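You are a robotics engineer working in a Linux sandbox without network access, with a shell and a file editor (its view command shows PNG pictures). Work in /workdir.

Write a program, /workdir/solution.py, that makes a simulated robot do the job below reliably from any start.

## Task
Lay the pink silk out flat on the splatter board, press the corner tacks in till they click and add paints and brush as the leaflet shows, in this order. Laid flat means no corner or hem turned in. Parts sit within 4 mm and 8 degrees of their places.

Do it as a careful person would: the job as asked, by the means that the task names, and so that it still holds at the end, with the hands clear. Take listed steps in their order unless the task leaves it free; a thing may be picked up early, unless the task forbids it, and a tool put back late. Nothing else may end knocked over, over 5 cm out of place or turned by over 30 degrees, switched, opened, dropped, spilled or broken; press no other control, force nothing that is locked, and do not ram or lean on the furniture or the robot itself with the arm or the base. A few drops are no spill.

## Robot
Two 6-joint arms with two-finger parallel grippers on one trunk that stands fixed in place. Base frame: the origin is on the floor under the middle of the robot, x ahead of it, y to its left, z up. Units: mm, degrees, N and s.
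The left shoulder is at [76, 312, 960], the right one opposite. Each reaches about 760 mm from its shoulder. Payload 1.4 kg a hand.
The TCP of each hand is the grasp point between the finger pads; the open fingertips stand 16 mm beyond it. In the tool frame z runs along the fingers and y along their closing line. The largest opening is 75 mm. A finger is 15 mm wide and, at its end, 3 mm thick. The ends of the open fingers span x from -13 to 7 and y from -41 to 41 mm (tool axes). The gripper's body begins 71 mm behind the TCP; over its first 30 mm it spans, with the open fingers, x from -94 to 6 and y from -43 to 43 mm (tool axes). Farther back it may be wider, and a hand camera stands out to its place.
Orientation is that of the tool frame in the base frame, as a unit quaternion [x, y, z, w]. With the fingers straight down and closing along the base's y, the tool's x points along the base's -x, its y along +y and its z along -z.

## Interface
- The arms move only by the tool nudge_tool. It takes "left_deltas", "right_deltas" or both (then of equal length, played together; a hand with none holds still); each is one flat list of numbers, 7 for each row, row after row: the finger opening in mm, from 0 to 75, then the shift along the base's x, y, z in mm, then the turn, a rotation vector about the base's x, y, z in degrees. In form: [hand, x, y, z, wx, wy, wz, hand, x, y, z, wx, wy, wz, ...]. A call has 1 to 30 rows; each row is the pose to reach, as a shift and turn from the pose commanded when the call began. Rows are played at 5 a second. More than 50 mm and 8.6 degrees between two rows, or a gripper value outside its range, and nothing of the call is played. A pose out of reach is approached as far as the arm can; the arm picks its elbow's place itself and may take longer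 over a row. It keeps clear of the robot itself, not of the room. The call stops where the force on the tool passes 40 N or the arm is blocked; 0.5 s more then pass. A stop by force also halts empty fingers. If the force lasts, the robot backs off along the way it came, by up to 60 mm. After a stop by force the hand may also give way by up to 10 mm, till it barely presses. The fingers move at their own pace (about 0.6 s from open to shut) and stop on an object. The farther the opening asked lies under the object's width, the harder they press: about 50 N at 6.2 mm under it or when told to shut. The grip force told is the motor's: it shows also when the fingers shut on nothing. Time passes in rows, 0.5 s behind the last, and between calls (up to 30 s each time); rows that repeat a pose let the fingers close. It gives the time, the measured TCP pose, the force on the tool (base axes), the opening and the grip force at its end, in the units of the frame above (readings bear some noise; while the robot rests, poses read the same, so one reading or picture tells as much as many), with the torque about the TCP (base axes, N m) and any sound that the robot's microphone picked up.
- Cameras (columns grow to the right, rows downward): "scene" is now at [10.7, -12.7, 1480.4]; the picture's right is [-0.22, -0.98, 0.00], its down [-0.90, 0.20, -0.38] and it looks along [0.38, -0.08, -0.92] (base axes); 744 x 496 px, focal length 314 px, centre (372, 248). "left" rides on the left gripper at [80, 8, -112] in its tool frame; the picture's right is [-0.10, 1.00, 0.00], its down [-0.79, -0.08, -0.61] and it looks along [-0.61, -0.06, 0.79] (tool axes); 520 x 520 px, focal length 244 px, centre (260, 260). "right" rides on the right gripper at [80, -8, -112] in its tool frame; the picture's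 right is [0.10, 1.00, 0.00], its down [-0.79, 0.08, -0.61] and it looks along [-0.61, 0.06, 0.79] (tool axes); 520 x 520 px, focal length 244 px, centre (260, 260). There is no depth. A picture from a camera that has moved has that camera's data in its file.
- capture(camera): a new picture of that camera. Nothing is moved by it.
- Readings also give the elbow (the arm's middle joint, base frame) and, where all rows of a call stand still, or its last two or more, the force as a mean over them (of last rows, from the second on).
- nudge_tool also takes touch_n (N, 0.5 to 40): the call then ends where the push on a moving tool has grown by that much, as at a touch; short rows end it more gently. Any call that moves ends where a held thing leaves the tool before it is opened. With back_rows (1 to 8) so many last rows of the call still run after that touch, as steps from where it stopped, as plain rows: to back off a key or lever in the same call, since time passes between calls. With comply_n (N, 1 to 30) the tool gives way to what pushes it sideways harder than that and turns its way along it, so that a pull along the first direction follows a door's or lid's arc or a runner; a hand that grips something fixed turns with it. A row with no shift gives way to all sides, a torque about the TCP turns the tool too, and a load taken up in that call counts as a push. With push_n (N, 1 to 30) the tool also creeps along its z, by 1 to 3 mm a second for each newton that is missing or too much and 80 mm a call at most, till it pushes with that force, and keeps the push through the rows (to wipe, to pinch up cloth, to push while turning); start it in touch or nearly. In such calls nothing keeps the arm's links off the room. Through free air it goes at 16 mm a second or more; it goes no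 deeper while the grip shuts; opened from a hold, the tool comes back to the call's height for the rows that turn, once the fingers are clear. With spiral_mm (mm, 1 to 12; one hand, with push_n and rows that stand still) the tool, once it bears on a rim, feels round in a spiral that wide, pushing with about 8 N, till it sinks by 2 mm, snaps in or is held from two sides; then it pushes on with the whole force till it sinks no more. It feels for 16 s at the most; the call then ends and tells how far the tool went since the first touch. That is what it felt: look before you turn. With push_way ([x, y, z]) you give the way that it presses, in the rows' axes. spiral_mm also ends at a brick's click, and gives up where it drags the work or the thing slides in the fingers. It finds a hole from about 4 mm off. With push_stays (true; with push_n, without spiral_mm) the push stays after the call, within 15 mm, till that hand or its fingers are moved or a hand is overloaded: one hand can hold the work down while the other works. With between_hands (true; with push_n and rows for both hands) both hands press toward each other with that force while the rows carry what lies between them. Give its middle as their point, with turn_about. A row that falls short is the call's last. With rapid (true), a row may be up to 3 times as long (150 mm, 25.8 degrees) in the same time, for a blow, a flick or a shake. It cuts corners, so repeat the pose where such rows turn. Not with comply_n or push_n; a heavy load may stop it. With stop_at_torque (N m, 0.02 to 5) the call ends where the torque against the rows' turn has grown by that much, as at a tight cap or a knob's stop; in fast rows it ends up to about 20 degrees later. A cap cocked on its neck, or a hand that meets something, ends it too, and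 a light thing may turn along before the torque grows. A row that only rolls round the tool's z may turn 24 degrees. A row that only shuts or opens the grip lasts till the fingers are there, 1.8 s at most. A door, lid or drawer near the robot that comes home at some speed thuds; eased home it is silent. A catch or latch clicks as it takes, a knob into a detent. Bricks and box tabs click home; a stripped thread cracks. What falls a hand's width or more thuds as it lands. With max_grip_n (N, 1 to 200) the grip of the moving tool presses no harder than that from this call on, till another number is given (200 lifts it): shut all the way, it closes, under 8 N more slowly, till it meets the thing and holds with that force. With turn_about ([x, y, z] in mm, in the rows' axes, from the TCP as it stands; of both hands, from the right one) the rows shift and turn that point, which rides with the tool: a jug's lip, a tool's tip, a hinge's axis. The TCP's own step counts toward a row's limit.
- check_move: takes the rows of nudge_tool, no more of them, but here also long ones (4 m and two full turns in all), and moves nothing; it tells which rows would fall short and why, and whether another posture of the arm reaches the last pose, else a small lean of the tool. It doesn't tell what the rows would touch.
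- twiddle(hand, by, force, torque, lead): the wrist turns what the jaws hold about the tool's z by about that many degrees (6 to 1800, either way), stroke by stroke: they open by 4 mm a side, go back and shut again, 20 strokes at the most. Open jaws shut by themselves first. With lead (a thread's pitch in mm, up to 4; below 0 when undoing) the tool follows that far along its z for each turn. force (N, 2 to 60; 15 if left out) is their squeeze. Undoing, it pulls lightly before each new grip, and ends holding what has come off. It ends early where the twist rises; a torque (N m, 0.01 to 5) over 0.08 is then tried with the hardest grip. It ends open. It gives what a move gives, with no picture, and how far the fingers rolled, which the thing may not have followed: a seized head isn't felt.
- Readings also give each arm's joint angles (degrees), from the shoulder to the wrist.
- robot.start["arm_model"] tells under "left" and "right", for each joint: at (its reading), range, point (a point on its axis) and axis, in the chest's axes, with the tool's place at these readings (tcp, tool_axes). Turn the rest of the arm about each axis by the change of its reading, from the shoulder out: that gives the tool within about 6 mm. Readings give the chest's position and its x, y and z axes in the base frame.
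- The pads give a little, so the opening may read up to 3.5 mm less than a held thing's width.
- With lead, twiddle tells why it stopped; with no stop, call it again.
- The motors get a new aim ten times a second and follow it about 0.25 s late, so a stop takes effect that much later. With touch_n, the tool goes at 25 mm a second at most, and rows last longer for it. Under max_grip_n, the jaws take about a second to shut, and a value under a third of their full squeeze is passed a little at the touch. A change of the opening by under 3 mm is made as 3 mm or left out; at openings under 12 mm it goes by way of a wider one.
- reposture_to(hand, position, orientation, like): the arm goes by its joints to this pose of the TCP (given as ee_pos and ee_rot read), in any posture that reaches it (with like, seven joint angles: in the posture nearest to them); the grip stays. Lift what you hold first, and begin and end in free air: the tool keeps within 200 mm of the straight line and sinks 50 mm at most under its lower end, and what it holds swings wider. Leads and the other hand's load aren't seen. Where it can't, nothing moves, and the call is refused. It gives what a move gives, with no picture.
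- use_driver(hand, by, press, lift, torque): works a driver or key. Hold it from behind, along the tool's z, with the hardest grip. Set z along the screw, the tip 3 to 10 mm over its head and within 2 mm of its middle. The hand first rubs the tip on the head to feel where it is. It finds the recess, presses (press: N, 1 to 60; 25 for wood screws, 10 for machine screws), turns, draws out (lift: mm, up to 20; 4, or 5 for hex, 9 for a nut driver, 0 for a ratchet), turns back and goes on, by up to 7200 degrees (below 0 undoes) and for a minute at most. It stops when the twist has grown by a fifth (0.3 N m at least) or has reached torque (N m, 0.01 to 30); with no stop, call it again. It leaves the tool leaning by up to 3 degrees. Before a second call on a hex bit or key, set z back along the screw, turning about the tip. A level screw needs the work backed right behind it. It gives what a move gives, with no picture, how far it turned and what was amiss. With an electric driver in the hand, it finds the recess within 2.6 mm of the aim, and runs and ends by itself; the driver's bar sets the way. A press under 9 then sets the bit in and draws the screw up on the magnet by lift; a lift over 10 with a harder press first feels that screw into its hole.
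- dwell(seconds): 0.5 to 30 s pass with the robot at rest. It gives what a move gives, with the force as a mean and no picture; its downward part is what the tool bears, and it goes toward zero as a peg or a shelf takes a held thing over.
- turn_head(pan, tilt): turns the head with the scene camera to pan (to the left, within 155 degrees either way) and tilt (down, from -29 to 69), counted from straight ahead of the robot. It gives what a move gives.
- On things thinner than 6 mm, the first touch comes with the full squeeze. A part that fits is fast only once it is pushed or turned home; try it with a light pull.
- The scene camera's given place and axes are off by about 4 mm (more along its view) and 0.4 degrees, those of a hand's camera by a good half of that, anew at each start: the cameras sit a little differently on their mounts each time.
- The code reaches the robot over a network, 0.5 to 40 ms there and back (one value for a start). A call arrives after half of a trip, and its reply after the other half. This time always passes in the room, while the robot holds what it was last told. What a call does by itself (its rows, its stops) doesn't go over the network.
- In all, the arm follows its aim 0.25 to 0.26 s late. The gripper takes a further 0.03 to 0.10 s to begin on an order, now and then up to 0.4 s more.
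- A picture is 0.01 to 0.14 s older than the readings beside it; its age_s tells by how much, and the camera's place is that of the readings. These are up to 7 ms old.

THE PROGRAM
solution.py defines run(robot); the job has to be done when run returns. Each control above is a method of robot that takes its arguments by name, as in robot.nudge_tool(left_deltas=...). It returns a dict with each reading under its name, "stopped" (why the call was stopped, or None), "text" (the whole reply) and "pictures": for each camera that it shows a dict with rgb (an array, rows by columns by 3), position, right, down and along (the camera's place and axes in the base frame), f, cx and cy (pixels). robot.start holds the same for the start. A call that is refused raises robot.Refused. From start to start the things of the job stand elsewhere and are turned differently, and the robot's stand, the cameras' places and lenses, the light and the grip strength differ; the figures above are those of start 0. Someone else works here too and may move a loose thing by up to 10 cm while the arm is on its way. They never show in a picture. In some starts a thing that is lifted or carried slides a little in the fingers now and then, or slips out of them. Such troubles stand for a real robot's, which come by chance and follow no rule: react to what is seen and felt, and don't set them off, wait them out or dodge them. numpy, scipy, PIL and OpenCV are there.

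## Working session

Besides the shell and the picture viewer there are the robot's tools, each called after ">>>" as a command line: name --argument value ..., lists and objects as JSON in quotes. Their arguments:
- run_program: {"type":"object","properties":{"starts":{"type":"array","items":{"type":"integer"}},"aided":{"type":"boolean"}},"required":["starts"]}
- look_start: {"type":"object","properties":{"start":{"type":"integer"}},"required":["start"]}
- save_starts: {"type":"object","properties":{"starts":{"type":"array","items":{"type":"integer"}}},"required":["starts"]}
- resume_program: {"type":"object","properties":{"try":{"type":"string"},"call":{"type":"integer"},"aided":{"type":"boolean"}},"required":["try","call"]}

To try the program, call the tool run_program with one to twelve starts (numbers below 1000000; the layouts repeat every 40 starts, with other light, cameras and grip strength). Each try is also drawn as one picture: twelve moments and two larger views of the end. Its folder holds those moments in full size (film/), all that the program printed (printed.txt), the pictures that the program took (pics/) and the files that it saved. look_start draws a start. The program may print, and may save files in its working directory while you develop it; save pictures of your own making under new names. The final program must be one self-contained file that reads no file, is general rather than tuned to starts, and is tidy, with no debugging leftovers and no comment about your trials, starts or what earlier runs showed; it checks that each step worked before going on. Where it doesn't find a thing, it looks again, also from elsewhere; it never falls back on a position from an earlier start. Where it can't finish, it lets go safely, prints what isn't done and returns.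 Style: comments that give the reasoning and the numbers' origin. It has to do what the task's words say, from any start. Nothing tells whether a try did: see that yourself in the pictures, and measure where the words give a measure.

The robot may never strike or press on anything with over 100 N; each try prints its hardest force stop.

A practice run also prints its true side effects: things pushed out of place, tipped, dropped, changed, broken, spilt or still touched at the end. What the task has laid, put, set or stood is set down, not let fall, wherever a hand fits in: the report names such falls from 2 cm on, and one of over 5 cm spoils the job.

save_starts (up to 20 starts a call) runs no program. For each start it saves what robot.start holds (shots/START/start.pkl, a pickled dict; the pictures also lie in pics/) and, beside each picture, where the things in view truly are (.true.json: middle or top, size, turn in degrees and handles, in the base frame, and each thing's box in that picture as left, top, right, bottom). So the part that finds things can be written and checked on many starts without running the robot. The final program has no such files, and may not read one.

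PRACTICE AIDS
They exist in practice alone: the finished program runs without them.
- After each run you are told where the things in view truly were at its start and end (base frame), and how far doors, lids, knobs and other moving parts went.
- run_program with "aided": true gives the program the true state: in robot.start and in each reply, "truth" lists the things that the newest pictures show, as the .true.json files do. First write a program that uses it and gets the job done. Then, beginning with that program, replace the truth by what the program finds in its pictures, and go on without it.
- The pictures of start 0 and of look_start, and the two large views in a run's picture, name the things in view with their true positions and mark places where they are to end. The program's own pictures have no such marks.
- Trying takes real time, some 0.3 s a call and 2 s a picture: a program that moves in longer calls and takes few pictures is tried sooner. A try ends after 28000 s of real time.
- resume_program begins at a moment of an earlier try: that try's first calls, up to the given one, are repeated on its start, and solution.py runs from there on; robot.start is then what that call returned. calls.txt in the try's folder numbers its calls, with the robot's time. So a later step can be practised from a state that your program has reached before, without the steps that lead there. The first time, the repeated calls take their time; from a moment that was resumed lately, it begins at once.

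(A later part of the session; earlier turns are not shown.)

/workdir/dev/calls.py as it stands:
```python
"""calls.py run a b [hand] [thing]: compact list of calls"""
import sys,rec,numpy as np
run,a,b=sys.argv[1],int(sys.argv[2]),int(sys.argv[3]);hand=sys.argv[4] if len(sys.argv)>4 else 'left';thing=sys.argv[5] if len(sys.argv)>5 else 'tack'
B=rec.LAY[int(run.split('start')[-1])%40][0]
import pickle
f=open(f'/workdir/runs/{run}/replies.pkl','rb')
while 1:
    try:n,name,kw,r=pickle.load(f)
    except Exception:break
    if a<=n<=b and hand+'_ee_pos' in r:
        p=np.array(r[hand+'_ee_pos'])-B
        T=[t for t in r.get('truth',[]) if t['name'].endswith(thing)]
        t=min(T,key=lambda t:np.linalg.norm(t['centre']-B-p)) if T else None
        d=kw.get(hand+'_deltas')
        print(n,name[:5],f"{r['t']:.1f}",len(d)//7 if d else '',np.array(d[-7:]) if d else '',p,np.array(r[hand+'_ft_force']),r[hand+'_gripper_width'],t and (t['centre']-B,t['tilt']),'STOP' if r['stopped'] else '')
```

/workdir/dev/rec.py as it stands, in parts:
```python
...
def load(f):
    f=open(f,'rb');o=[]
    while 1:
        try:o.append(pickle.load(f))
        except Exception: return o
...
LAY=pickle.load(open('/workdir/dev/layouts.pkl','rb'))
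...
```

```bash
cd /workdir/dev && python3 pic.py a 044_start515 3 0.8 462 464 470 475 489:130,200,390,460 && python3 - <<'EOF'
import rec,numpy as np
B,T=rec.LAY[35]
for t in T: print(t['name'],t['centre']-B,t.get('tilt'))
import pickle
f=open('/workdir/runs/044_start515/replies.pkl','rb')
last={}
while 1:
    try:n,name,kw,r=pickle.load(f)
    except Exception:break
    if n>280:break
    T=r.get('truth')
    if T:
        s=sorted((t['name'],tuple((t['centre']-B).round()),t.get('tilt')) for t in T if 'tack'==t['name'].split()[-1] or 'black' in t['name'])
        for x in s:
            if x not in last: last[x]=1;print(n,r['t'],x)
EOF
```

```text
pink silk [ -37. -301.   -3.] NoneTraceback (most recent call last):
  File "<stdin>", line 3, in <module>
KeyError: 'centre'
```

View /workdir/v/a.png

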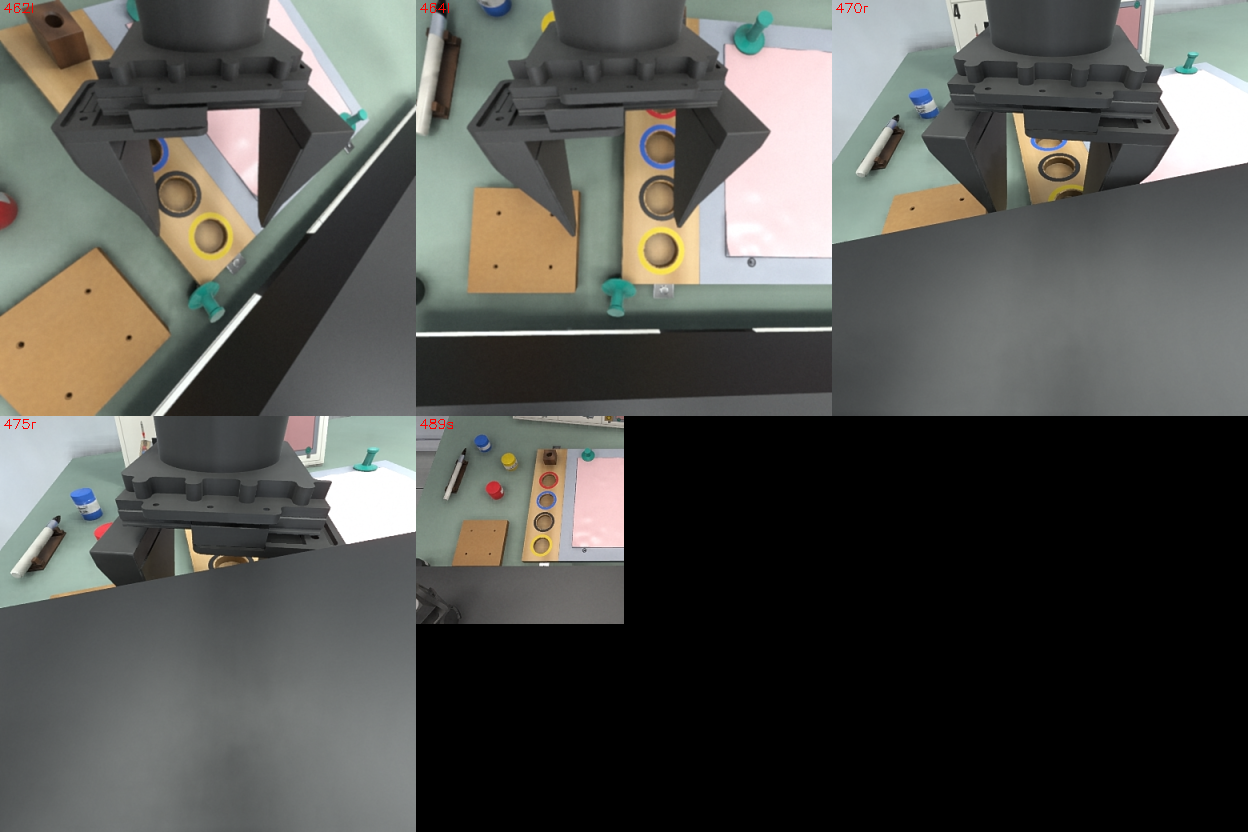

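```bash
cd /workdir/dev && python3 - <<'EOF'
import rec,numpy as np
B,T=rec.LAY[35]
for t in T:
    if 'centre' in t: print(t['name'],t['centre']-B,t.get('tilt'))
import pickle
f=open('/workdir/runs/044_start515/replies.pkl','rb')
last={}
while 1:
    try:n,name,kw,r=pickle.load(f)
    except Exception:break
    if n>280:break
    T=r.get('truth')
    if T:
        s=sorted((t['name'],tuple(float(x) for x in (t['centre']-B).round()),t.get('tilt')) for t in T if 'centre' in t and ('tack'==t['name'].split()[-1] or 'black' in t['name']))
        for x in s:
            if x not in last: last[x]=1;print(n,r['t'],x)
print()
for k in range(40):
    B,T=rec.LAY[k]
    print(k,B[:2],[(t['name'].split()[0],t['name'].split()[-1],np.round(t['centre'][:2]).tolist(),t.get('tilt')) for t in T if 'centre' in t and t['name'].split()[-1] in('tack','pot','brush') and t['centre'][0]<235])
EOF
ls ../runs | grep -E 'start(35|75|115|155|195|235|275|26|66|29|69|429|37|77|117)$'
```

```text
pink silk [ -37. -301.   -3.] None
red paint pot [ 25. 336.   0.] 0
blue paint pot [174. 399.   0.] 0
black paint pot [-170.  473.    0.] 0
yellow paint pot [111. 312.   0.] 0
white splatter brush [ 82. 456.  -6.] 90
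silk tack [-18. 261.  -1.] 0
silk tack [-15. 405.  -1.] 0
silk tack [-166.  244.   -2.] 44
silk tack [-92. 469.  -1.] 0
tack block [-110.  345.  -11.] 0
brush rest [ 76. 457. -13.] 0
0 0.0 ('black paint pot', (-170.0, 473.0, 0.0), 0)
0 0.0 ('silk tack', (-166.0, 244.0, -2.0), 44)
0 0.0 ('silk tack', (-92.0, 469.0, -1.0), 0)
0 0.0 ('silk tack', (-18.0, 261.0, -1.0), 0)
0 0.0 ('silk tack', (-15.0, 405.0, -1.0), 0)

0 [ 500. -140.] []
1 [450. -90.] []
2 [400.  10.] [('silk', 'tack', [232.0, 375.0], 6)]
3 [500. -40.] []
4 [500. -40.] []
5 [ 450. -190.] []
6 [450. -40.] []
7 [ 450. -190.] []
8 [400. -40.] [('silk', 'tack', [227.0, 365.0], 36)]
9 [400. -40.] [('silk', 'tack', [226.0, 336.0], 35)]
10 [450. -40.] []
11 [ 500. -140.] []
12 [ 500. -140.] []
13 [450. -90.] []
14 [500. -40.] []
15 [400. -40.] [('black', 'pot', [234.0, 433.0], 0)]
16 [400. -90.] [('silk', 'tack', [207.0, 307.0], 0)]
17 [400. -40.] [('silk', 'tack', [211.0, 185.0], 0)]
18 [450. -90.] []
19 [400. -40.] [('silk', 'tack', [211.0, 390.0], 0), ('silk', 'tack', [199.0, 206.0], 0)]
20 [500. -40.] []
21 [450. -90.] []
22 [450. -40.] []
23 [500. -40.] []
24 [450. -90.] []
25 [500.  10.] []
26 [350. -40.] [('red', 'pot', [189.0, 439.0], 0), ('silk', 'tack', [207.0, 269.0], 0)]
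27 [400. -90.] []
28 [450.  10.] []
29 [ 350. -140.] [('silk', 'tack', [216.0, 345.0], 0)]
30 [ 450. -190.] []
31 [400. -90.] [('silk', 'tack', [216.0, 205.0], 0)]
32 [ 450. -190.] []
33 [400. -90.] [('silk', 'tack', [233.0, 358.0], 0), ('silk', 'tack', [209.0, 279.0], 0)]
34 [400. -40.] [('silk', 'tack', [227.0, 227.0], 0)]
35 [350. -40.] [('black', 'pot', [180.0, 433.0], 0), ('silk', 'tack', [184.0, 204.0], 44)]
36 [ 450. -190.] []
37 [350.  10.] [('silk', 'tack', [178.0, 492.0], 0)]
38 [ 500. -140.] []
39 [450. -90.] []
005_start35
016_start26
017_start26
018_start26
018_start77
023_start26
024_start26
025_start26
031_start69
031_start75
034_start115
034_start66
041_start117
043_start429
```

```bash
cd /workdir && for s in 404 408 414 422 487 492 518; do echo == $s; grep -n -B4 TROUBLE runs/044_start$s/out.txt | cut -c1-170 | grep -v 'silk lack'; done
```

```text
== 404
== 408
64-[309 443s] held <tack [-132.6   95.4   31.5] tilt 1@-157 q0.92 err [-0.6  0.4 -0.5] t1> 15.5 2
65-[320 453s] down [-0.2  0.1  2.9] [0.1 0.5 5.9] <tack [-131.3   95.2   11.9] tilt 0@-28 q0.00 err [-0.3  0.2 -1.1] t2>
66-  [330] stopped in row 3 (left hand): the arm was blocked (hand on something outside); the commanded pose is now the measured one stopped in row 3 (left hand): the arm
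67-[330 464s] pressed 36 [0.9 0.9 6.8] False <tack [-137.7   94.1   17.4] tilt 4@-15 q0.00 err [-2.7 -0.9 -1.6] t3>
68:[334 468s] TROUBLE the tack is not home in its seat
== 414
== 422
57-[260 389s] stir 0.0 6.96 <tack [131.1  95.2  15.9] tilt 0@-20 q0.00 err [ 0.1  1.2 -2.1] t1>
58-[265 395s] held <tack [128.4  96.9  27.9] tilt 1@12 q0.86 err [-0.6  0.9 -1.1] t0> 15.4 2
59-[275 403s] stir 5.25 4.94 <tack [133.   93.4  19.2] tilt 1@142 q0.00 err [ 0.   1.4 -0.8] t1>
60-[277 408s] stir 5.25 4.19 <tack [132.7  93.9  18.5] tilt 0@162 q0.00 err [-0.3  1.9 -1.5] t1>
61:[280 414s] TROUBLE the tack does not go into its seat
== 487
25-[149 242s] examined 2 <tack [-146.2  485.6   -1.1] tilt 0@132 q0.86 err [-0.2 -0.4 -0.1] t0> [ 0.4  0.6 -1.3]
26-[149 242s] plan 3.37 right 45.0 [131. -95.   9.] [0. 0. 1.]
27-  [153] stopped in row 21 (right hand): the arm was blocked; the commanded pose is now the measured one stopped in row 21 (right hand): the arm was blocked; the comman
28-  [154] stopped in row 3 (right hand): the arm was blocked; the commanded pose is now the measured one stopped in row 3 (right hand): the arm was blocked; the commande
29:[154 259s] TROUBLE the right arm was stopped on its way
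--
47-[191 347s] examined 2 <tack [-33.3 282.3  -0.6] tilt 1@151 q0.96 err [-0.3  0.3  0.4] t0> [ 0.3  0.1 -1.1]
48-[191 347s] plan 3.39 right 20.0 [131. -95.   9.] [0. 0. 1.]
49-  [196] stopped in row 1 (right hand): the arm was blocked; the commanded pose is now the measured one stopped in row 1 (right hand): the arm was blocked; the commande
50:[196 363s] TROUBLE the right arm was stopped
--
64-[233 448s] examined 2 <tack [-33.4 282.3  -0.2] tilt 0@153 q0.96 err [-0.4  0.3  0.8] t0> [-0.  -0.1 -0.3]
65-[233 448s] plan 6.15 right 40.0 [131. -95.   9.] [0. 0. 1.]
66-[238 463s] before pick <tack [-34.4 282.5   0.1] tilt 1@171 q0.82 err [-1.4  0.5  1.1] t0> [-0.8  0.2  0.3]
67-  [242] stopped in row 1 (right hand): the arm was blocked; the commanded pose is now the measured one stopped in row 1 (right hand): the arm was blocked; the commande
68:[242 466s] TROUBLE the right arm was stopped
--
85-[278 547s] examined 2 <tack [-94.8 422.6  -3.9] tilt 33@89 q0.94 err [ 0.2 -0.4  0.1] t35> [0.2 0.  0.4]
86-[278 547s] plan 6.26 right 65.0 [131. -95.   9.] [0. 0. 1.]
87-  [282] stopped in row 19 (right hand): the arm was blocked; the commanded pose is now the measured one stopped in row 19 (right hand): the arm was blocked; the comman
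88-  [283] stopped in row 3 (right hand): the arm was blocked; the commanded pose is now the measured one stopped in row 3 (right hand): the arm was blocked; the commande
89:[283 564s] TROUBLE the right arm was stopped on its way
--
121-[395 745s] stir 0.0 5.03 <tack [132.4 -93.8  14. ] tilt 0@-172 q0.00 err [ 7.4  1.2 -6. ] t1>
122-[400 751s] held <tack [137.  -94.1  42.9] tilt 2@-147 q0.73 err [ 9.  -0.1 -1.1] t2> 15.2 2
123-[413 763s] stir 0.0 7.52 <tack [131.6 -94.6  16.5] tilt 0@176 q0.00 err [ 9.6 -0.6 -3.5] t1>
124-[415 768s] stir 0.0 4.51 <tack [129.3 -94.5  13.5] tilt 0@81 q0.00 err [ 7.3 -0.5 -6.5] t1>
125:[418 774s] TROUBLE the tack does not go into its seat
--
139-[468 878s] examined 2 <tack [-145.7  485.8   -0. ] tilt 1@-0 q0.86 err [ 0.3 -0.2  1. ] t0> [0.7 0.3 0.1]
140-[468 878s] plan 11.37 right 45.0 [131. -95.   9.] [0. 0. 1.]
141-  [472] stopped in row 21 (right hand): the arm was blocked; the commanded pose is now the measured one stopped in row 21 (right hand): the arm was blocked; the comma
142-  [473] stopped in row 3 (right hand): the arm was blocked; the commanded pose is now the measured one stopped in row 3 (right hand): the arm was blocked; the command
143:[473 895s] TROUBLE the right arm was stopped on its way
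== 492
== 518
```

```bash
cd /workdir && dev/o '044_start487' 190 | grep -v -E 'found|seated' | head -120; cd dev; python3 calls.py 044_start487 150 156 right tack;  python3 calls.py 044_start487 192 198 right tack; python3 calls.py 044_start487 236 243 right tack
```

```text
== 044_start487
[33 60s] silk lack [153. 108.] T[[-11 -239 -20] [2 -369 -20] [-107 -401 -20] [-103 -188 -18]] 0.43 top35
[39 69s] pinch [-87.8 -216.2 -20. ] 57.56 1.4
[53 92s] silk lack [2. -1.] T[[122 97 0] [103 -149 0] [-143 -126 0] [-121 117 1]] 1.0 top7
[64 107s] slid right [97.3 76. ] [1. 25.4]
[69 116s] silk lack [3.7 3.5] short [-3.1 1.7 -3.3 -3.3 1.1 5.6 3.1 -1.9] miss 9.2 T[[120 123 0] [122 -115 0] [-126 -122 0] [-124 126 1]] 0.99 top14
[76 125s] slid right [98.4 -92.8] [1.1 -5.6]
[81 132s] silk lack [0.1 0.1] short [-3.8 2.2 -2.7 -2.9 4.3 0.2 3.2 -0.5] miss 5.3 T[[121 125 0] [119 -123 0] [-128 -120 0] [-124 126 1]] 0.99 top5
[94 148s] slid right [96.3 -99.6] [7.2 -0.4]
[99 155s] silk lack [0.1 0.5] short [-0.6 0.6 -0.7 -1.1 -0.2 0.4 2.1 -0.6] miss 3.7 T[[121 125 0] [123 -122 0] [-125 -123 0] [-124 124 1]] 1.0 top4
[109 169s] slid right [98.3 100.9] [2.1 -0.6]
[114 178s] silk lack [0.1 -0.1] short [-0.6 0.5 -0.7 -1.1 -0.1 0.4 2.3 -0.6] miss 4.0 T[[120 125 0] [123 -122 0] [-125 -123 0] [-124 124 1]] 1.0 top4
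[127 195s] slid right [97.8 101.3] [3.9 -1.1]
[132 203s] silk lack [0.5 -0.2] short [-0.5 1.1 0.5 -1.1 -0.9 0.1 0. 0.9] miss 2.8 T[[123 124 0] [123 -123 0] [-125 -122 0] [-121 126 1]] 1.0 top5
[132 203s] snap 
[145 224s] silk lack [0.6 -0.2] short [-0.5 1.1 0.5 -1.2 -1. 0.1 0. 0.9] miss 3.0 T[[123 124 0] [123 -123 0] [-125 -122 0] [-121 126 1]] 1.0 top5
[149 242s] examined 2 <tack [-146.2 485.6 -1.1] tilt 0@132 q0.86 err [-0.2 -0.4 -0.1] t0> [0.4 0.6 -1.3]
[149 242s] plan 3.37 right 45.0 [131. -95. 9.] [0. 0. 1.]
 [153] stopped in row 21 (right hand): the arm was blocked; the commanded pose is now the measured one stopped in row 21 (right hand): the arm was blocked; the commanded pose is now the meas
 [154] stopped in row 3 (right hand): the arm was blocked; the commanded pose is now the measured one stopped in row 3 (right hand): the arm was blocked; the commanded pose is now the measur
[154 259s] TROUBLE the right arm was stopped on its way
 [155] stopped in row 2 (right hand): the arm was blocked; the commanded pose is now the measured one stopped in row 2 (right hand): the arm was blocked; the commanded pose is now the measur
 [156] stopped in row 1 (right hand): the arm was blocked; the commanded pose is now the measured one stopped in row 1 (right hand): the arm was blocked; the commanded pose is now the measur
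 [157] stopped in row 2 (right hand): the arm was blocked; the commanded pose is now the measured one stopped in row 2 (right hand): the arm was blocked; the commanded pose is now the measur
 [158] stopped in row 3 (right hand): the arm was blocked; the commanded pose is now the measured one stopped in row 3 (right hand): the arm was blocked; the commanded pose is now the measur
[185 316s] seat checked tack 2 False
[187 329s] silk lack [0.5 -0.1] short [-0.4 1. 0.5 -1.1 -0.9 0.1 0. 0.9] miss 2.8 T[[123 124 0] [123 -123 0] [-125 -122 0] [-121 126 1]] 1.0 top5
[191 347s] examined 2 <tack [-33.3 282.3 -0.6] tilt 1@151 q0.96 err [-0.3 0.3 0.4] t0> [0.3 0.1 -1.1]
[191 347s] plan 3.39 right 20.0 [131. -95. 9.] [0. 0. 1.]
 [196] stopped in row 1 (right hand): the arm was blocked; the commanded pose is now the measured one stopped in row 1 (right hand): the arm was blocked; the commanded pose is now the measur
[196 363s] TROUBLE the right arm was stopped
[227 417s] seat checked tack 2 False
[229 430s] silk lack [0.5 -0.8] short [-0.5 1.1 0.3 -1.2 -0.9 0.1 0.2 0.9] miss 2.9 T[[123 124 0] [123 -123 0] [-125 -122 0] [-121 126 1]] 1.0 top5
[233 448s] examined 2 <tack [-33.4 282.3 -0.2] tilt 0@153 q0.96 err [-0.4 0.3 0.8] t0> [-0. -0.1 -0.3]
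[233 448s] plan 6.15 right 40.0 [131. -95. 9.] [0. 0. 1.]
[238 463s] before pick <tack [-34.4 282.5 0.1] tilt 1@171 q0.82 err [-1.4 0.5 1.1] t0> [-0.8 0.2 0.3]
 [242] stopped in row 1 (right hand): the arm was blocked; the commanded pose is now the measured one stopped in row 1 (right hand): the arm was blocked; the commanded pose is now the measur
[242 466s] TROUBLE the right arm was stopped
 [243] stopped in row 2 (right hand): the arm was blocked; the commanded pose is now the measured one stopped in row 2 (right hand): the arm was blocked; the commanded pose is now the measur
 [245] stopped in row 2 (right hand): the arm was blocked; the commanded pose is now the measured one stopped in row 2 (right hand): the arm was blocked; the commanded pose is now the measur
 [246] stopped in row 3 (right hand): the arm was blocked; the commanded pose is now the measured one stopped in row 3 (right hand): the arm was blocked; the commanded pose is now the measur
[272 518s] seat checked tack 2 False
[274 530s] silk lack [0.5 -0.2] short [-0.5 1. 0.5 -1.2 -0.9 -0.1 0.2 0.9] miss 2.8 T[[123 124 0] [123 -123 0] [-125 -122 0] [-121 126 1]] 1.0 top5
[278 547s] examined 2 <tack [-94.8 422.6 -3.9] tilt 33@89 q0.94 err [0.2 -0.4 0.1] t35> [0.2 0. 0.4]
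[278 547s] plan 6.26 right 65.0 [131. -95. 9.] [0. 0. 1.]
 [282] stopped in row 19 (right hand): the arm was blocked; the commanded pose is now the measured one stopped in row 19 (right hand): the arm was blocked; the commanded pose is now the meas
 [283] stopped in row 3 (right hand): the arm was blocked; the commanded pose is now the measured one stopped in row 3 (right hand): the arm was blocked; the commanded pose is now the measur
[283 564s] TROUBLE the right arm was stopped on its way
 [284] stopped in row 2 (right hand): the arm was blocked; the commanded pose is now the measured one stopped in row 2 (right hand): the arm was blocked; the commanded pose is now the measur
 [285] stopped in row 1 (right hand): the arm was blocked; the commanded pose is now the measured one stopped in row 1 (right hand): the arm was blocked; the commanded pose is now the measur
 [286] stopped in row 2 (right hand): the arm was blocked; the commanded pose is now the measured one stopped in row 2 (right hand): the arm was blocked; the commanded pose is now the measur
 [287] stopped in row 3 (right hand): the arm was blocked; the commanded pose is now the measured one stopped in row 3 (right hand): the arm was blocked; the commanded pose is now the measur
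[314 621s] seat checked tack 2 False
[316 632s] silk lack [0.5 -0.3] short [-0.5 1. 0.5 -1.2 -1. 0.1 0.2 0.9] miss 2.9 T[[123 124 0] [123 -123 0] [-125 -122 0] [-121 126 1]] 1.0 top5
[320 650s] examined 2 <tack [-33.4 282.2 -0.2] tilt 0@-171 q0.96 err [-0.4 0.2 0.8] t0> [-0. -0.1 -0.7]
[320 650s] plan 9.76 right 0.0 [131. -95. 9.] [0. 0. 1.]
[326 667s] before pick <tack [-33. 282.5 -0. ] tilt 0@24 q0.97 err [-0. 0.5 1. ] t0> [0.2 0.3 0.1]
[331 670s] before pick <tack [-32.9 282.5 0.1] tilt 1@12 q0.94 err [0.1 0.5 1.1] t0> [-0.1 -0.1 0.1]
[334 673s] gripped 15.2 [0.1 0.5 0.4] <tack [-32.9 282.5 0.1] tilt 1@12 q0.95 err [0.1 -0.5 0.1] t1>
[343 687s] held <tack [124.6 -96.5 52.3] tilt 1@-26 q0.82 err [3.6 -0.5 -1.7] t1> 15.2 2
[346 688s] held <tack [131.4 -92.2 26.9] tilt 1@157 q0.69 err [8.4 -0.2 -1.1] t1> 15.2 2
[357 698s] stir 0.0 5.81 <tack [131. -94.2 14.8] tilt 0@50 q0.00 err [9. 0.8 -5.2] t1>
[359 702s] stir 0.0 4.35 <tack [128.7 -93.9 13.4] tilt 0@-7 q0.00 err [8.7 0.1 -6.6] t1>
[364 708s] held <tack [133.9 -95.2 45.9] tilt 1@-125 q0.74 err [7.9 -1.2 -2.1] t1> 15.2 2
[374 718s] stir 0.0 6.85 <tack [132.2 -94.2 15.8] tilt 0@153 q0.00 err [8.2 -0.2 -4.2] t1>
[376 723s] stir 0.0 6.07 <tack [131.4 -93.6 15.1] tilt 0@176 q0.00 err [7.4 0.4 -4.9] t1>
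[381 729s] held <tack [135.2 -93.5 43. ] tilt 2@-163 q0.71 err [8.2 0.5 -0. ] t2> 15.2 2
[393 740s] stir 0.0 4.93 <tack [132.2 -93.8 13.9] tilt 0@-179 q0.00 err [7.2 1.2 -6.1] t1>
[395 745s] stir 0.0 5.03 <tack [132.4 -93.8 14. ] tilt 0@-172 q0.00 err [7.4 1.2 -6. ] t1>
[400 751s] held <tack [137. -94.1 42.9] tilt 2@-147 q0.73 err [9. -0.1 -1.1] t2> 15.2 2
[413 763s] stir 0.0 7.52 <tack [131.6 -94.6 16.5] tilt 0@176 q0.00 err [9.6 -0.6 -3.5] t1>
[415 768s] stir 0.0 4.51 <tack [129.3 -94.5 13.5] tilt 0@81 q0.00 err [7.3 -0.5 -6.5] t1>
[418 774s] TROUBLE the tack does not go into its seat
[462 850s] seat checked tack 2 False
[464 862s] silk lack [0.5 -0.2] short [-0.5 1. 0.3 -1.3 -0.3 -0.2 0.2 0.8] miss 3.0 T[[123 124 0] [123 -123 0] [-125 -122 0] [-121 126 1]] 1.0 top5
[468 878s] examined 2 <tack [-145.7 485.8 -0. ] tilt 1@-0 q0.86 err [0.3 -0.2 1. ] t0> [0.7 0.3 0.1]
[468 878s] plan 11.37 right 45.0 [131. -95. 9.] [0. 0. 1.]
 [472] stopped in row 21 (right hand): the arm was blocked; the commanded pose is now the measured one stopped in row 21 (right hand): the arm was blocked; the commanded pose is now the meas
 [473] stopped in row 3 (right hand): the arm was blocked; the commanded pose is now the measured one stopped in row 3 (right hand): the arm was blocked; the commanded pose is now the measur
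[473 895s] TROUBLE the right arm was stopped on its way
 [474] stopped in row 2 (right hand): the arm was blocked; the commanded pose is now the measured one stopped in row 2 (right hand): the arm was blocked; the commanded pose is now the measur
 [475] stopped in row 1 (right hand): the arm was blocked; the commanded pose is now the measured one stopped in row 1 (right hand): the arm was blocked; the commanded pose is now the measur
 [476] stopped in row 2 (right hand): the arm was blocked; the commanded pose is now the measured one stopped in row 2 (right hand): the arm was blocked; the commanded pose is now the measur
 [477] stopped in row 3 (right hand): the arm was blocked; the commanded pose is now the measured one stopped in row 3 (right hand): the arm was blocked; the commanded pose is now the measur
[504 950s] seat checked tack 2 False
[506 962s] silk lack [0.5 -0.8] short [-0.5 0.9 0.4 -1.2 -0.3 -0.1 0.1 0.8] miss 2.8 T[[123 124 0] [123 -123 0] [-125 -122 0] [-121 126 1]] 1.0 top5
[511 998s] examined 2 <tack [281.2 341.5 -0. ] tilt 2@-47 q0.68 err [0.2 -0.5 1. ] t0> [0.5 -0.5 0.1]
[511 998s] plan 11.7 left 55.0 [-131. -95. 9.] [0. 0. 1.]
[515 1006s] before pick <tack [280.5 341.3 0.5] tilt 1@177 q0.96 err [-0.5 -0.7 1.5] t0> [0.1 -0.7 0.5]
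[520 1009s] before pick <tack [281.4 341.3 -1. ] tilt 1@13 q0.78 err [0.4 -0.7 -0. ] t0> [0.2 -0.1 -1.6]
[524 1013s] gripped 15.6 [0.7 0.3 0.7] <tack [281.4 341.3 -1. ] tilt 1@13 q0.86 err [0.4 -0.7 -1. ] t1>
[532 1024s] held <tack [-128.9 -89.3 65.1] tilt 1@152 q0.89 err [0.1 -0.3 -0.9] t2> 15.6 2
[535 1026s] held <tack [-135. -93. 32.4] tilt 0@-99 q0.77 err [-0. 0. -0.6] t0> 15.6 2
[544 1034s] down [-0.2 1.5 -0.5] [0.1 2.5 1.1] <tack [-131.2 -93.4 8.4] tilt 0@-99 q0.00 err [-0.2 1.6 -1.6] t3>
[554 1054s] examined 2 <tack [-131.2 -95.4 9.8] tilt 1@150 q0.86 err [-0.2 -0.4 0.8] t0> [-0.2 -0.4 0.8]
[554 1054s] plan 2.38 right 10.0 [131. -95. 9.] [0. 0. 1.]
[558 1058s] before pick <tack [-130.9 -95.6 9.8] tilt 1@-137 q0.93 err [0.1 -0.6 0.8] t0> [0.3 0.1 -0.1]
[563 1061s] before pick <tack [-131.2 -96.1 9.9] tilt 1@-126 q0.94 err [-0.2 -1.1 0.9] t0> [-0.3 -0.4 0.2]
[568 1065s] gripped 15.6 [-0. 0.2 -0.9] <tack [-131.2 -96.1 9.9] tilt 1@-126 q0.00 err [-0.2 -1.1 0.9] t0>
[577 1078s] held <tack [132.3 -94.7 44. ] tilt 1@-81 q0.85 err [2.3 -0.7 -2. ] t1> 15.6 2
[580 1079s] held <tack [129.8 -97.3 28.8] tilt 2@110 q0.83 err [1.8 -1.3 -1.2] t2> 15.6 2
[589 1087s] stir 0.0 5.89 <tack [128.4 -95.3 14.9] tilt 0@-45 q0.00 err [1.4 -1.3 -5.1] t1>
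[591 1092s] stir 0.0 4.83 <tack [126.9 -95.1 13.8] tilt 1@4 q0.00 err [0.9 -1.1 -6.2] t2>
[596 1098s] held <tack [132.4 -96. 41. ] tilt 2@-77 q0.84 err [2.4 -1. -1. ] t1> 15.6 2
[609 1110s] down [-0.8 0.5 -0.5] [-2.5 -0.1 0.1] <tack [130.2 -94.6 8.5] tilt 0@92 q0.00 err [0.2 0.4 -2.5] t4>
 [611] None heard: snap
[611 1112s] pressed 12 [4. 1.5 12.2] True <tack [131.3 -94.5 0.1] tilt 0@-157 q0.00 err [0.3 0.5 -7.9] t2>
[622 1134s] examined 2 <tack [-94.8 422.6 -3.3] tilt 33@90 q0.94 err [0.2 -0.4 0.7] t35> [0.2 -0.1 0.6]
[622 1134s] plan 4.86 left 45.0 [-131. -95. 9.] [0. 0. 1.]
[626 1140s] before pick <tack [-94.2 422.2 -3. ] tilt 34@89 q0.93 err [0.8 -0.8 1. ] t35> [0.5 -0.6 0.4]
[629 1142s] before pick <tack [-93.7 422.4 -3. ] tilt 34@90 q0.90 err [1.3 -0.6 1. ] t35> [0.7 0.2 -0. ]
[635 1147s] gripped 15.2 [3.6 0.3 1.5] <tack [-93.7 422.4 -3. ] tilt 34@90 q0.94 err [-0.7 -0.6 1. ] t35>
[644 1160s] held <tack [-124.2 -94.8 66.7] tilt 5@-148 q0.76 err [-0.2 0.2 -1.3] t6> 15.2 2
[647 1162s] held <tack [-135. -92.5 25.5] tilt 4@-70 q0.64 err [-0. -0.5 -1.5] t1> 15.2 2
[660 1173s] down [-0.3 0.5 -0.5] [0.2 0.2 2.1] <tack [-131.3 -94.6 8.5] tilt 0@113 q0.00 err [-0.3 -0.6 -2.5] t4>
 [663] None heard: snap
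[663 1176s] pressed 15 [-1.7 3.3 17.4] True <tack [-132.6 -93.7 -1.4] tilt 0@111 q0.00 err [-1.6 1.3 -9.4] t0>
[674 1197s] examined 2 <tack [-146.1 485.7 0.5] tilt 0@-14 q0.85 err [-0.1 -0.3 1.5] t0> [0.2 0.3 0.8]
[674 1197s] plan 5.4 left 45.0 [131. 95. 9.] [0. 0. 1.]
[677 1202s] before pick <tack [-146.2 483.3 0.3] tilt 1@-130 q0.95 err [-0.2 -2.7 1.3] t0> [0.3 -2. -0.2]
150 nudge 247.1   [-248.2 -311.1  243.2] [ 0.9 -0.3 -1.2] 0.0 (array([-33., 282.,  -1.]), 0) 
152 nudge 251.8 21 [ 35.6 345.2 285.1 -58.7  -9.4 -26.1  67.3] [ 95.6 -23.9 188.2] [ 0.6 -1.5  0.5] 36.0 (array([-33., 282.,  -1.]), 0) 
153 nudge 257.0 21 [  35.6 -267.3  545.   -74.2   16.5  -19.9   63.6] [-167.   519.7  120.9] [1.2 1.2 0.8] 36.0 (array([-146.,  486.,   -1.]), 0) STOP
154 nudge 258.6 3 [ 35.6 -13.1   4.3  -8.6  -1.1   0.5   0.4] [-178.4  523.3  119.9] [ 0.5 -0.5  0. ] 36.0 (array([-146.,  486.,   -1.]), 0) STOP
155 nudge 260.1 2 [35.6 -4.1  2.  -1.6 -0.1  0.2  0. ] [-180.2  523.8  119.9] [-0.4 -1.5 -0.6] 36.0 (array([-146.,  486.,   -1.]), 0) STOP
156 nudge 261.5 1 [55.  0.  0.  0.  0.  0.  0.] [-179.8  523.8  120. ] [-0.3 -0.3  0. ] 55.0 (array([-146.,  486.,   -1.]), 0) STOP
192 nudge 354.8   [-250.7 -309.4  243.9] [ 1.1 -0.8  0.4] 75.0 (array([-33., 282.,  -1.]), 0) 
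194 nudge 358.6 16 [ 35.6 290.7 215.1 -58.9 -10.1  -8.7  25.9] [ 35.  -95.9 189.1] [-1.9 -0.7 -0.4] 36.0 (array([-33., 282.,  -1.]), 0) 
195 nudge 362.1 15 [ 35.6 -75.2 422.2 -94.6   6.6 -12.9  22.3] [-37.3 324.9  94.7] [ 0.  -0.1  0.6] 36.0 (array([-33., 282.,  -1.]), 0) 
196 nudge 363.3 1 [ 35.6 -10.8  -2.7   0.8   0.4   1.1   0.5] [-48.5 317.   78.2] [-0.2 -0.9  0.2] 36.0 (array([-33., 282.,  -1.]), 0) STOP
197 nudge 364.2 2 [35.6 -3.7  2.8  0.8  0.3  0.   0.3] [-49.  319.3  78.5] [0.5 0.8 0.1] 36.0 (array([-33., 282.,  -1.]), 0) 
198 nudge 365.1 1 [55.  0.  0.  0.  0.  0.  0.] [-50.1 318.3  78.2] [0.3 0.3 0. ] 55.0 (array([-33., 282.,  -1.]), 0) 
236 nudge 462.1 30 [  35.6  197.   628.5 -140.3  -13.2  -43.4   47.3] [-52.3 318.3 109.9] [-0.7 -1.2  0.9] 36.0 (array([-33., 282.,  -1.]), 0) 
237 nudge 462.8 1 [35.6 -2.2  3.4 -6.1  0.2  0.2  0.3] [-53.9 320.6 103.6] [-0.3 -1.3  0.3] 36.0 (array([-33., 282.,  -1.]), 0) 
239 nudge 463.6 1 [ 35.6  -5.9  -5.  -32.7  -0.7  -0.4  -0.1] [-59.5 319.3  73.4] [-0.4  0.6 -0.5] 36.0 (array([-33., 282.,  -1.]), 0) 
240 nudge 464.3 1 [35.6 11.   0.5  5.5  0.5 -0.8 -0.5] [-53.7 317.9  75.2] [-1.1 -1.8  0.4] 36.0 (array([-33., 282.,  -1.]), 0) 
241 nudge 465.0 1 [35.6 -5.6  3.  -1.8  0.   1.1  0.4] [-54.3 319.9  74.7] [-1.7 -2.6  1. ] 36.0 (array([-33., 282.,  -1.]), 0) 
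242 nudge 466.2 1 [35.6 -4.6  4.6  7.6  1.4 -0.5  0.7] [-57.  320.1  70.3] [-1.  -0.5  0.4] 36.0 (array([-33., 282.,  -1.]), 0) STOP
243 nudge 467.7 2 [35.6 -2.9  3.1  2.9  0.6 -0.1  0.3] [-58.2 320.6  70. ] [-1.3 -0.5  0.1] 36.0 (array([-33., 282.,  -1.]), 0) STOP
```

```bash
cd /workdir && cat dev/src/40_arm.py
```

```text
# ---------------------------------------------------------------- the arms

# The hand cameras' nominal mounts (place and rotation vector in the tool frame).
CAMERA_MOUNT = {"left": (vec(80, 8, -112), vec(-28.46, -31.36, 91.77)),
                "right": (vec(80, -8, -112), vec(-30.58, -27.73, 81.12))}
FINGERTIP, WIDE_OPEN, LINK_RADIUS = 16.0, 75.0, 48.0

# The motors' readings are off by joint zeros, sag under weight, play in the
# gears and the seat of the arm and of the hand. These are fitted to pictures
# of the board; below are their usual values and how far they stray.
ZERO, SAG, PLAY, SEAT, SEAT_TURN, HAND, HAND_TURN = (
    slice(0, 6), slice(6, 12), slice(12, 18), slice(18, 21), slice(21, 24), slice(24, 27), slice(27, 30))
ERROR_USUAL = np.r_[np.zeros(6), 0, 0.8, 0.7, 0.3, -0.3, 0, -0.14, -0.07, -0.08, -0.04, -0.05, -0.05,
                    np.zeros(3), 0, -0.8, 0, np.zeros(6)]
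ERROR_SPREAD = np.r_[0.7, 1, 1.5, 3, 1, 2, 0.01, 0.5, 0.5, 0.3, 0.3, 0.01, [0.04] * 6,
                     17, 8, 10, 0.4, 0.5, 0.01, [0.7] * 3, [0.25] * 3]
# What that model leaves unexplained at any one pose: 0.5 mm and 0.1 degrees, with some to spare.
POSE_NOISE = np.diag([0.7] * 3 + [0.12] * 3) ** 2
# A joint comes to rest this far short of its command (degrees), by friction.
FRICTION = vec(0.22, 0.6, 0.55, 0.35, 0.3, 0.4)
# N m for each degree that a joint's command leads its reading, measured by pressing on the board.
STIFFNESS = vec(1.4, 1.4, 1.4, 0.22, 0.22, 0.22)
# The robot keeps its hands out of this box round its own plate (base frame, probed with check_move).
GUARDED = Solid((0, 0, 828), (180, 444, 42))


def hand_hulls(opening):
    """Corner points (tool frame) of the hand's convex parts: two fingers, slide and wrist."""
    hulls = []
    for side in (-1, 1):
        y = opening / 2
        hulls.append(np.vstack([grid((-4, 7), (side * y, side * (y + 3.5)), [FINGERTIP]),
                                grid((-42, 7), (side * y, side * (y + 13)), [-30]),
                                grid((-88, 7), (side * y, side * (y + 26)), (-66, -82))]))
    return hulls + [grid((-94, 7), (-50, 50), (-68, -104)), grid((-80, -10), (-36, 36), (-100, -200))]


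def hand_balls(opening):
    """The hand as balls, rows of centre (tool frame) and radius: fingers, slide, motor, camera strut, camera."""
    balls = []
    for z in (14.3, 9, 3, -5, -15, -28, -42, -58):
        back, thick = (np.interp(z, (-66, -30, FINGERTIP), sizes) for sizes in ((-88, -42, -9), (20, 12, 3.5)))
        for x in np.linspace(back + thick / 2, 7 - thick / 2, 3 if z > -20 else 4):
            balls += [(x, side * (opening + thick) / 2, z, 0.55 * thick) for side in (-1, 1)]
    return np.vstack([balls, grid((-78, -44, -10), (-30, 0, 30), [-87], [22]), (-44, 0, -125, 38),
                      (15, 0, -134, 14), (48, 0, -127, 14), (86, -8, -120, 19), (86, 8, -120, 19)])


def away(R):
    """The way in which open fingers leave a part without brushing it.

    That is as near to straight up as may be, but fingers that point at the robot back out from under its plate.
    """
    wish, across = UP + np.maximum(-R[..., :1, 2], 0) * (1.2, 0, 0), R[..., :, 1]
    return unit(wish - across * (across * wish).sum(-1, keepdims=True))


def find_fingertip(view, near):
    """The pixel of a dark fingertip's very end, which points up in the picture; None on a dark ground."""
    u, v = np.round(near).astype(int)
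    patch = cv2.resize(view.rgb[v - 16:v + 24, u - 22:u + 22].mean(2).astype(np.float32), None, fx=4, fy=4)
    dark, light = np.percentile(patch, (4, 60))
    pieces = blobs(patch < (dark + light) / 2, 400)
    if light - dark < 50 or len(pieces) != 1 or pieces[0][0].any():
        return None
    points = pixels_of(pieces[0])
    top = points[:, 1].min()
    end = points[points[:, 1] < top + 20, 0]
    return vec(u - 22.375 + end.mean() / 4, v - 16.5 + top / 4) if np.ptp(end) < 50 else None


class Link:
    """The robot, with its newest readings."""

    def __init__(self, robot):
        self.robot = robot
        self.reply = robot.start
        self.clicks = 0

    def call(self, name, **arguments):
        try:
            self.reply = getattr(self.robot, name)(**arguments)
        except self.robot.Refused as refusal:
            raise Trouble(f"{name} was refused: {refusal}") from refusal
        self.clicks += any(sound in self.reply["text"].partition("heard")[2] for sound in ("snap", "click"))
        return self.reply

    def picture(self, camera):
        return self.robot.capture(camera=camera)["pictures"][camera]

    def play(self, paths):
        """Run paths {arm: joint rows} of equal length together. True if nothing cut them short."""
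        commands = np.array([arm.commands(path) for arm, path in paths.items()])
        # nudge_tool takes rows of up to 50 mm and 8.6 degrees; longer ones are split.
        p, R = forward(commands)
        turned = norm(rotvec((R[:, 1:] @ inverse(R[:, :-1])).reshape(-1, 3, 3))).reshape(len(paths), -1)
        splits = np.maximum(norm(np.diff(p, axis=1)) / 48, turned / 8.2).max(0).astype(int) + 1
        rows = np.concatenate([np.linspace(commands[:, k], commands[:, k + 1], count + 1)[1:]
                               for k, count in enumerate(splits)])
        for batch in np.array_split(rows, (len(rows) + 29) // 30):
            orders = {arm.name + "_deltas": arm.deltas(batch[:, k]) for k, arm in enumerate(paths)}
            reply = self.call("nudge_tool", **orders)
            whole = not reply["stopped"] and "out of reach" not in reply["text"]
            for arm, command in zip(paths, batch[-1]):
                arm.command, arm.pushed = command, arm.push
                arm.take_note(whole)
            if not whole:
                return False
        return True


class Arm:
    """One arm, steered by where its hand truly is in the board's frame."""

    def __init__(self, link, name):
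        self.link, self.name, self.side = link, name, 1 if name == "left" else -1
        self.base, self.axes = ARM_BASE[name], np.eye(3)
        self.errors, self.covariance = ERROR_USUAL.copy(), np.diag(ERROR_SPREAD ** 2)
        self.sightings, self.calibrated = [], False
        self.mounts, self.mount_known = [], False
        self.mount, self.mount_axes = CAMERA_MOUNT[name][0], turn(CAMERA_MOUNT[name][1])
        self.opening = WIDE_OPEN
        self.q = self.read_joints()
        self.command = self.q.copy()
        self.way = np.zeros(6)      # which way each joint was last driven, -1 to 1
        self.slack = np.zeros(6)    # on which side of its play each joint rests
        self.droop = np.zeros(6)    # command minus reading that is not friction
        self.friction = FRICTION.copy()
        self.local = np.zeros(3)    # what the last picture added to the model, good near there
        self.push = np.zeros(3)     # the force that the hand is to put on its work by the end of the next move
        self.pushed = np.zeros(3)
        self.touching = False
        self.held = None            # the part in the fingers, in the tool frame
        self.gain = None

    def read_joints(self):
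        """The joint readings, whose rounding is made good by the finer reading of the TCP's place."""
        reply = self.link.reply
        swing, shoulder, _, elbow, pitch, yaw, roll = reply[self.name + "_joint angles"]
        q = vec(-self.side * swing, shoulder, elbow, pitch, self.side * (yaw - 90), self.side * roll)
        miss = reply[self.name + "_ee_pos"] - ARM_BASE[self.name] - forward(q)[0]
        return q + np.degrees(np.linalg.pinv(levers(q).T) @ miss / 1000)

    @property
    def width(self):
        return self.link.reply[self.name + "_gripper_width"]

    @property
    def force(self):
        return self.axes @ self.link.reply[self.name + "_ft_force"]

    def model(self, q, slack, e):
        p, R = forward(q + e[..., ZERO] + e[..., SAG] * gravity_load(q) + e[..., PLAY] * slack)
        seat = self.axes @ turn(e[..., SEAT_TURN])
        return (self.base + e[..., SEAT] + apply(seat, p + apply(R, e[..., HAND])),
                seat @ R @ turn(e[..., HAND_TURN]))

    def pose(self, q=None):
        """True TCP pose, now or at other joint readings."""
        p, R = self.model(self.q if q is None else q, self.slack, self.errors)
        return p + self.local, R

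    def balls(self, q, opening):
        """Centres (n, balls, 3) and radii of balls that cover hand and arm at n joint readings."""
        p, R = self.pose(q)
        hand, (a, b, c) = hand_balls(opening), link_angles(q)
        outward = heading(q[:, 0]) @ self.axes.T
        chain = [p - R @ WRIST_TO_TCP]
        for lean, length, count in ((c, WRIST_LINK, 1), (b, FOREARM, 4), (a, UPPER_ARM / 4, 1)):
            for _ in range(count):
                chain.append(chain[-1] - length / count * (sin(lean)[:, None] * outward + cos(lean)[:, None] * UP))
        return (np.concatenate([p[:, None] + hand[:, :3] @ inverse(R), np.stack(chain, 1)], 1),
                np.r_[hand[:, 3], [LINK_RADIUS] * len(chain)])

    def guard_gap(self, q, opening):
        """At n joint readings: mm left till the robot stops the hand. It trusts its motors and ignores the camera."""
        (p, R), hand = forward(q), hand_balls(opening)[:-4]
        return (GUARDED.distance(ARM_BASE[self.name] + p[:, None] + hand[:, :3] @ inverse(R)) - hand[:, 3]).min(1)

    def joints(self, p, R):
        """Joint readings at which the TCP truly has these poses."""
        e = self.errors
        unseat = inverse(self.axes @ turn(e[SEAT_TURN]))
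        R = unseat @ R @ inverse(turn(e[HAND_TURN]))
        q = backward(apply(unseat, p - self.local - self.base - e[SEAT]) - R @ e[HAND], R) - e[ZERO]
        q = q - e[SAG] * gravity_load(q - e[SAG] * gravity_load(q)) - e[PLAY] * self.slack
        # A joint that turns back has to cross its play first.
        return q - e[PLAY] * (np.clip(self.slack + (q - self.q) / 0.1, -1, 1) - self.slack)

    # ---- seeing

    def camera(self, q, slack, e):
        p, R = self.model(q, slack, e)
        return p + R @ self.mount, R @ self.mount_axes

    def camera_slopes(self, q, slack):
        """Camera poses at n readings, and their change with each error of the model (n, 6, errors)."""
        nudged = self.errors + np.vstack([0 * self.errors, np.eye(len(self.errors)) * 0.01])
        p, R = self.camera(q[:, None], slack[:, None], nudged)
        turned = rotvec((R[:, 1:] @ inverse(R[:, :1])).reshape(-1, 3, 3)).reshape(len(q), -1, 3)
        return p[:, 0], R[:, 0], inverse(np.concatenate([p[:, 1:] - p[:, :1], turned], -1)) * 100

    def refit(self):
        """Fit the arm's errors to all sightings of the board so far."""
        q, slack, seen_p, seen_R, A, b = (np.array(column) for column in zip(*self.sightings))
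        prior = np.diag(ERROR_SPREAD ** -2.0)
        for sweep in range(3):
            p, R, slopes = self.camera_slopes(q, slack)
            miss = b - apply(A, np.hstack([p - seen_p, rotvec(R @ inverse(seen_R))]))
            # After the first sweep, a sighting that disagrees with the rest loses its say.
            weight = 1 / np.sqrt(1 + (norm(miss) / 5) ** 2 * (sweep > 0))
            J = (A @ slopes * weight[:, None, None]).reshape(-1, len(prior))
            self.covariance = np.linalg.inv(J.T @ J + prior)
            pull = J.T @ (miss * weight[:, None]).ravel() - prior @ (self.errors - ERROR_USUAL)
            self.errors = self.errors + self.covariance @ pull

    def fit_mount(self, picture):
        """Find the camera's seat on the hand from where it sees the open fingertips."""
        view = View(picture, CAMERA_MOUNT[self.name][0], self.mount_axes)
        ends = grid([6.3], (-self.width / 2 - 1.8, self.width / 2 + 1.8), [FINGERTIP])
        found = [find_fingertip(view, uv) for uv in view.project(ends)]
        if all(uv is not None for uv in found):
            across = [np.eye(3) - np.outer(d, d) for d in view.rays(np.array(found))]
            mount = np.linalg.solve(sum(across), sum(M @ end for M, end in zip(across, ends)))
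            # Something dark behind a finger lengthens it, so two pictures have to agree on a likely place.
            if norm(mount - self.mount) < 16 and any(norm(mount - other) < 1 for other in self.mounts):
                self.mount, self.mount_known = mount, True
            self.mounts.append(mount)

    def look(self, covers):
        """A picture with its true pose. The board, where it shows, corrects the arm's model."""
        picture = self.link.picture(self.name)
        if self.width > 70 and not self.mount_known:
            self.fit_mount(picture)
        (p,), (R,), (slopes,) = self.camera_slopes(self.q[None], self.slack[None])
        view = View(picture, p, R)
        tcp, axes = self.model(self.q, self.slack, self.errors)
        for hull in hand_hulls(self.width):
            view.hide(tcp + hull @ axes.T, 2 if self.mount_known else 8)
        bare = view.free.copy()
        for hull in covers:
            view.hide(hull, 2)
        # A hand that bears on something is bent by it; such a picture says little about the free arm.
        noise = POSE_NOISE * (9 if self.touching else 1)
        if self.calibrated:
            fit = track_board(view, slopes @ self.covariance @ slopes.T + noise)
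        else:
            # The first pictures are each fitted for themselves, so that one bad fit can be outvoted.
            fit = seek_board(view, slopes * ERROR_SPREAD ** 2 @ slopes.T + noise)
        if fit is None:
            view.p, view.R = p + self.local, R
        else:
            A, b, _ = fit
            soften = np.linalg.inv(np.linalg.cholesky(np.eye(6) + A @ noise @ A.T))
            self.sightings.append((self.q, self.slack, view.p, view.R, soften @ A, soften @ b))
            self.refit()
            seen = view.p - view.R @ self.mount_axes.T @ self.mount
            self.local = seen - self.model(self.q, self.slack, self.errors)[0]
        view.balance(self.gain)
        view.free, self.gain = bare, view.gain
        return view

    # ---- moving

    def commands(self, path):
        """The present command and one for each row. Each joint is led by its friction and its share of the push.

        A command that simply lay deeper would also push sideways, as the arm is much stiffer along itself.
        """
        last, rows = self.q, [self.command]
        for q, push in zip(path, np.linspace(self.pushed, self.push, len(path) + 1)[1:]):
            self.way, last = np.clip(self.way + (q - last) / 0.05, -1, 1), q
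            rows.append(q + self.droop + self.friction * self.way + levers(q) @ push / STIFFNESS)
        return rows

    def deltas(self, commands):
        """Joint commands as the rows that nudge_tool and check_move take."""
        p, R = forward(np.vstack([self.command, commands]))
        turns = rotvec(R @ R[0].T)
        # The robot blends the rows' rotation vectors, so these must not flip over at 180 degrees.
        for k in range(1, len(turns)):
            turns[k] = min(turns[k], turns[k] - 360 * unit(turns[k]), key=lambda w: norm(w - turns[k - 1]))
        return np.c_[[self.opening] * len(commands), p[1:] - p[0], turns[1:]].ravel().tolist()

    def take_note(self, as_ordered):
        """After a move, learn from how far each joint trails its command."""
        q = self.read_joints()
        moved, self.q = q - self.q, q
        far = abs(moved) > 1
        self.slack = np.where(far, self.way, np.clip(self.slack + moved / 0.12, -1, 1))
        self.local = self.local * np.exp(-abs(moved).max() / 25)
        if not as_ordered:
            # A call that is cut short leaves the command about where the arm is.
            self.command, self.push, self.pushed = q + self.droop, np.zeros(3), np.zeros(3)
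        elif not self.touching:
            trail = self.command - q - self.droop
            driven = (abs(self.way) > 0.9) & (abs(moved) > 0.1)
            surprise = np.where(driven, trail - self.friction * self.way,
                                trail - np.clip(trail, -self.friction, self.friction))
            # Weight explains up to a degree. Beyond that the command itself was not where it was thought to be.
            usual = surprise / max(abs(surprise).max(), 1)
            self.command = self.command - (surprise - usual)
            self.droop = self.droop + 0.8 * usual
            self.friction = np.clip(self.friction + 0.1 * usual * self.way * driven, FRICTION / 2, FRICTION * 2)

    def line(self, p, R=None, step=30.0, rows=0):
        """Joint rows along a straight line to a pose: so many, or else `step` mm apart."""
        p0, R0 = self.pose()
        w = np.zeros(3) if R is None else rotvec(R @ R0.T)
        count = rows or int(max(norm(p - p0) / step, norm(w) / min(6.0, step / 2))) + 1
        t = np.arange(1, count + 1)[:, None] / count
        return self.joints(p0 + t * (p - p0), turn(t * w) @ R0)

    def allowed(self, p, R):
        """Whether the robot's own guard lets the hand come down to this pose."""
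        above, goal = self.joints(np.array([p + 50 * away(R), p]), R)
        rows = self.deltas(np.vstack([np.linspace(self.command, above, 9)[1:], goal]))
        text = self.link.robot.check_move(**{self.name + "_deltas": rows})["text"]
        return "9" not in text.split("(")[0]  # the rows that fall short are listed before the reason

    def follow(self, path):
        if joint_room(path).min() < min(0.0, joint_room(self.q)) - 3:
            raise Trouble(f"out of the {self.name} arm's reach")
        return self.link.play({self: path})

    def move(self, p, R=None, step=30.0):
        if not self.follow(self.line(p, R, step)):
            raise Trouble(f"the {self.name} arm was stopped")

    def settle(self, p, R, within=0.7):
        """Creep up on a pose until the readings say that it is reached."""
        for _ in range(4):
            if norm(self.pose()[0] - p) < within:
                break
            self.move(p, R)

    def grip(self, opening, most=200):
        """Work the fingers, with at most so many newtons, while the arm keeps its command."""
        self.opening, row = opening, [float(opening)] + [0.0] * 6
        if self.link.call("nudge_tool", max_grip_n=most, **{self.name + "_deltas": row})["stopped"]:
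            self.take_note(False)
        self.q = self.read_joints()
```

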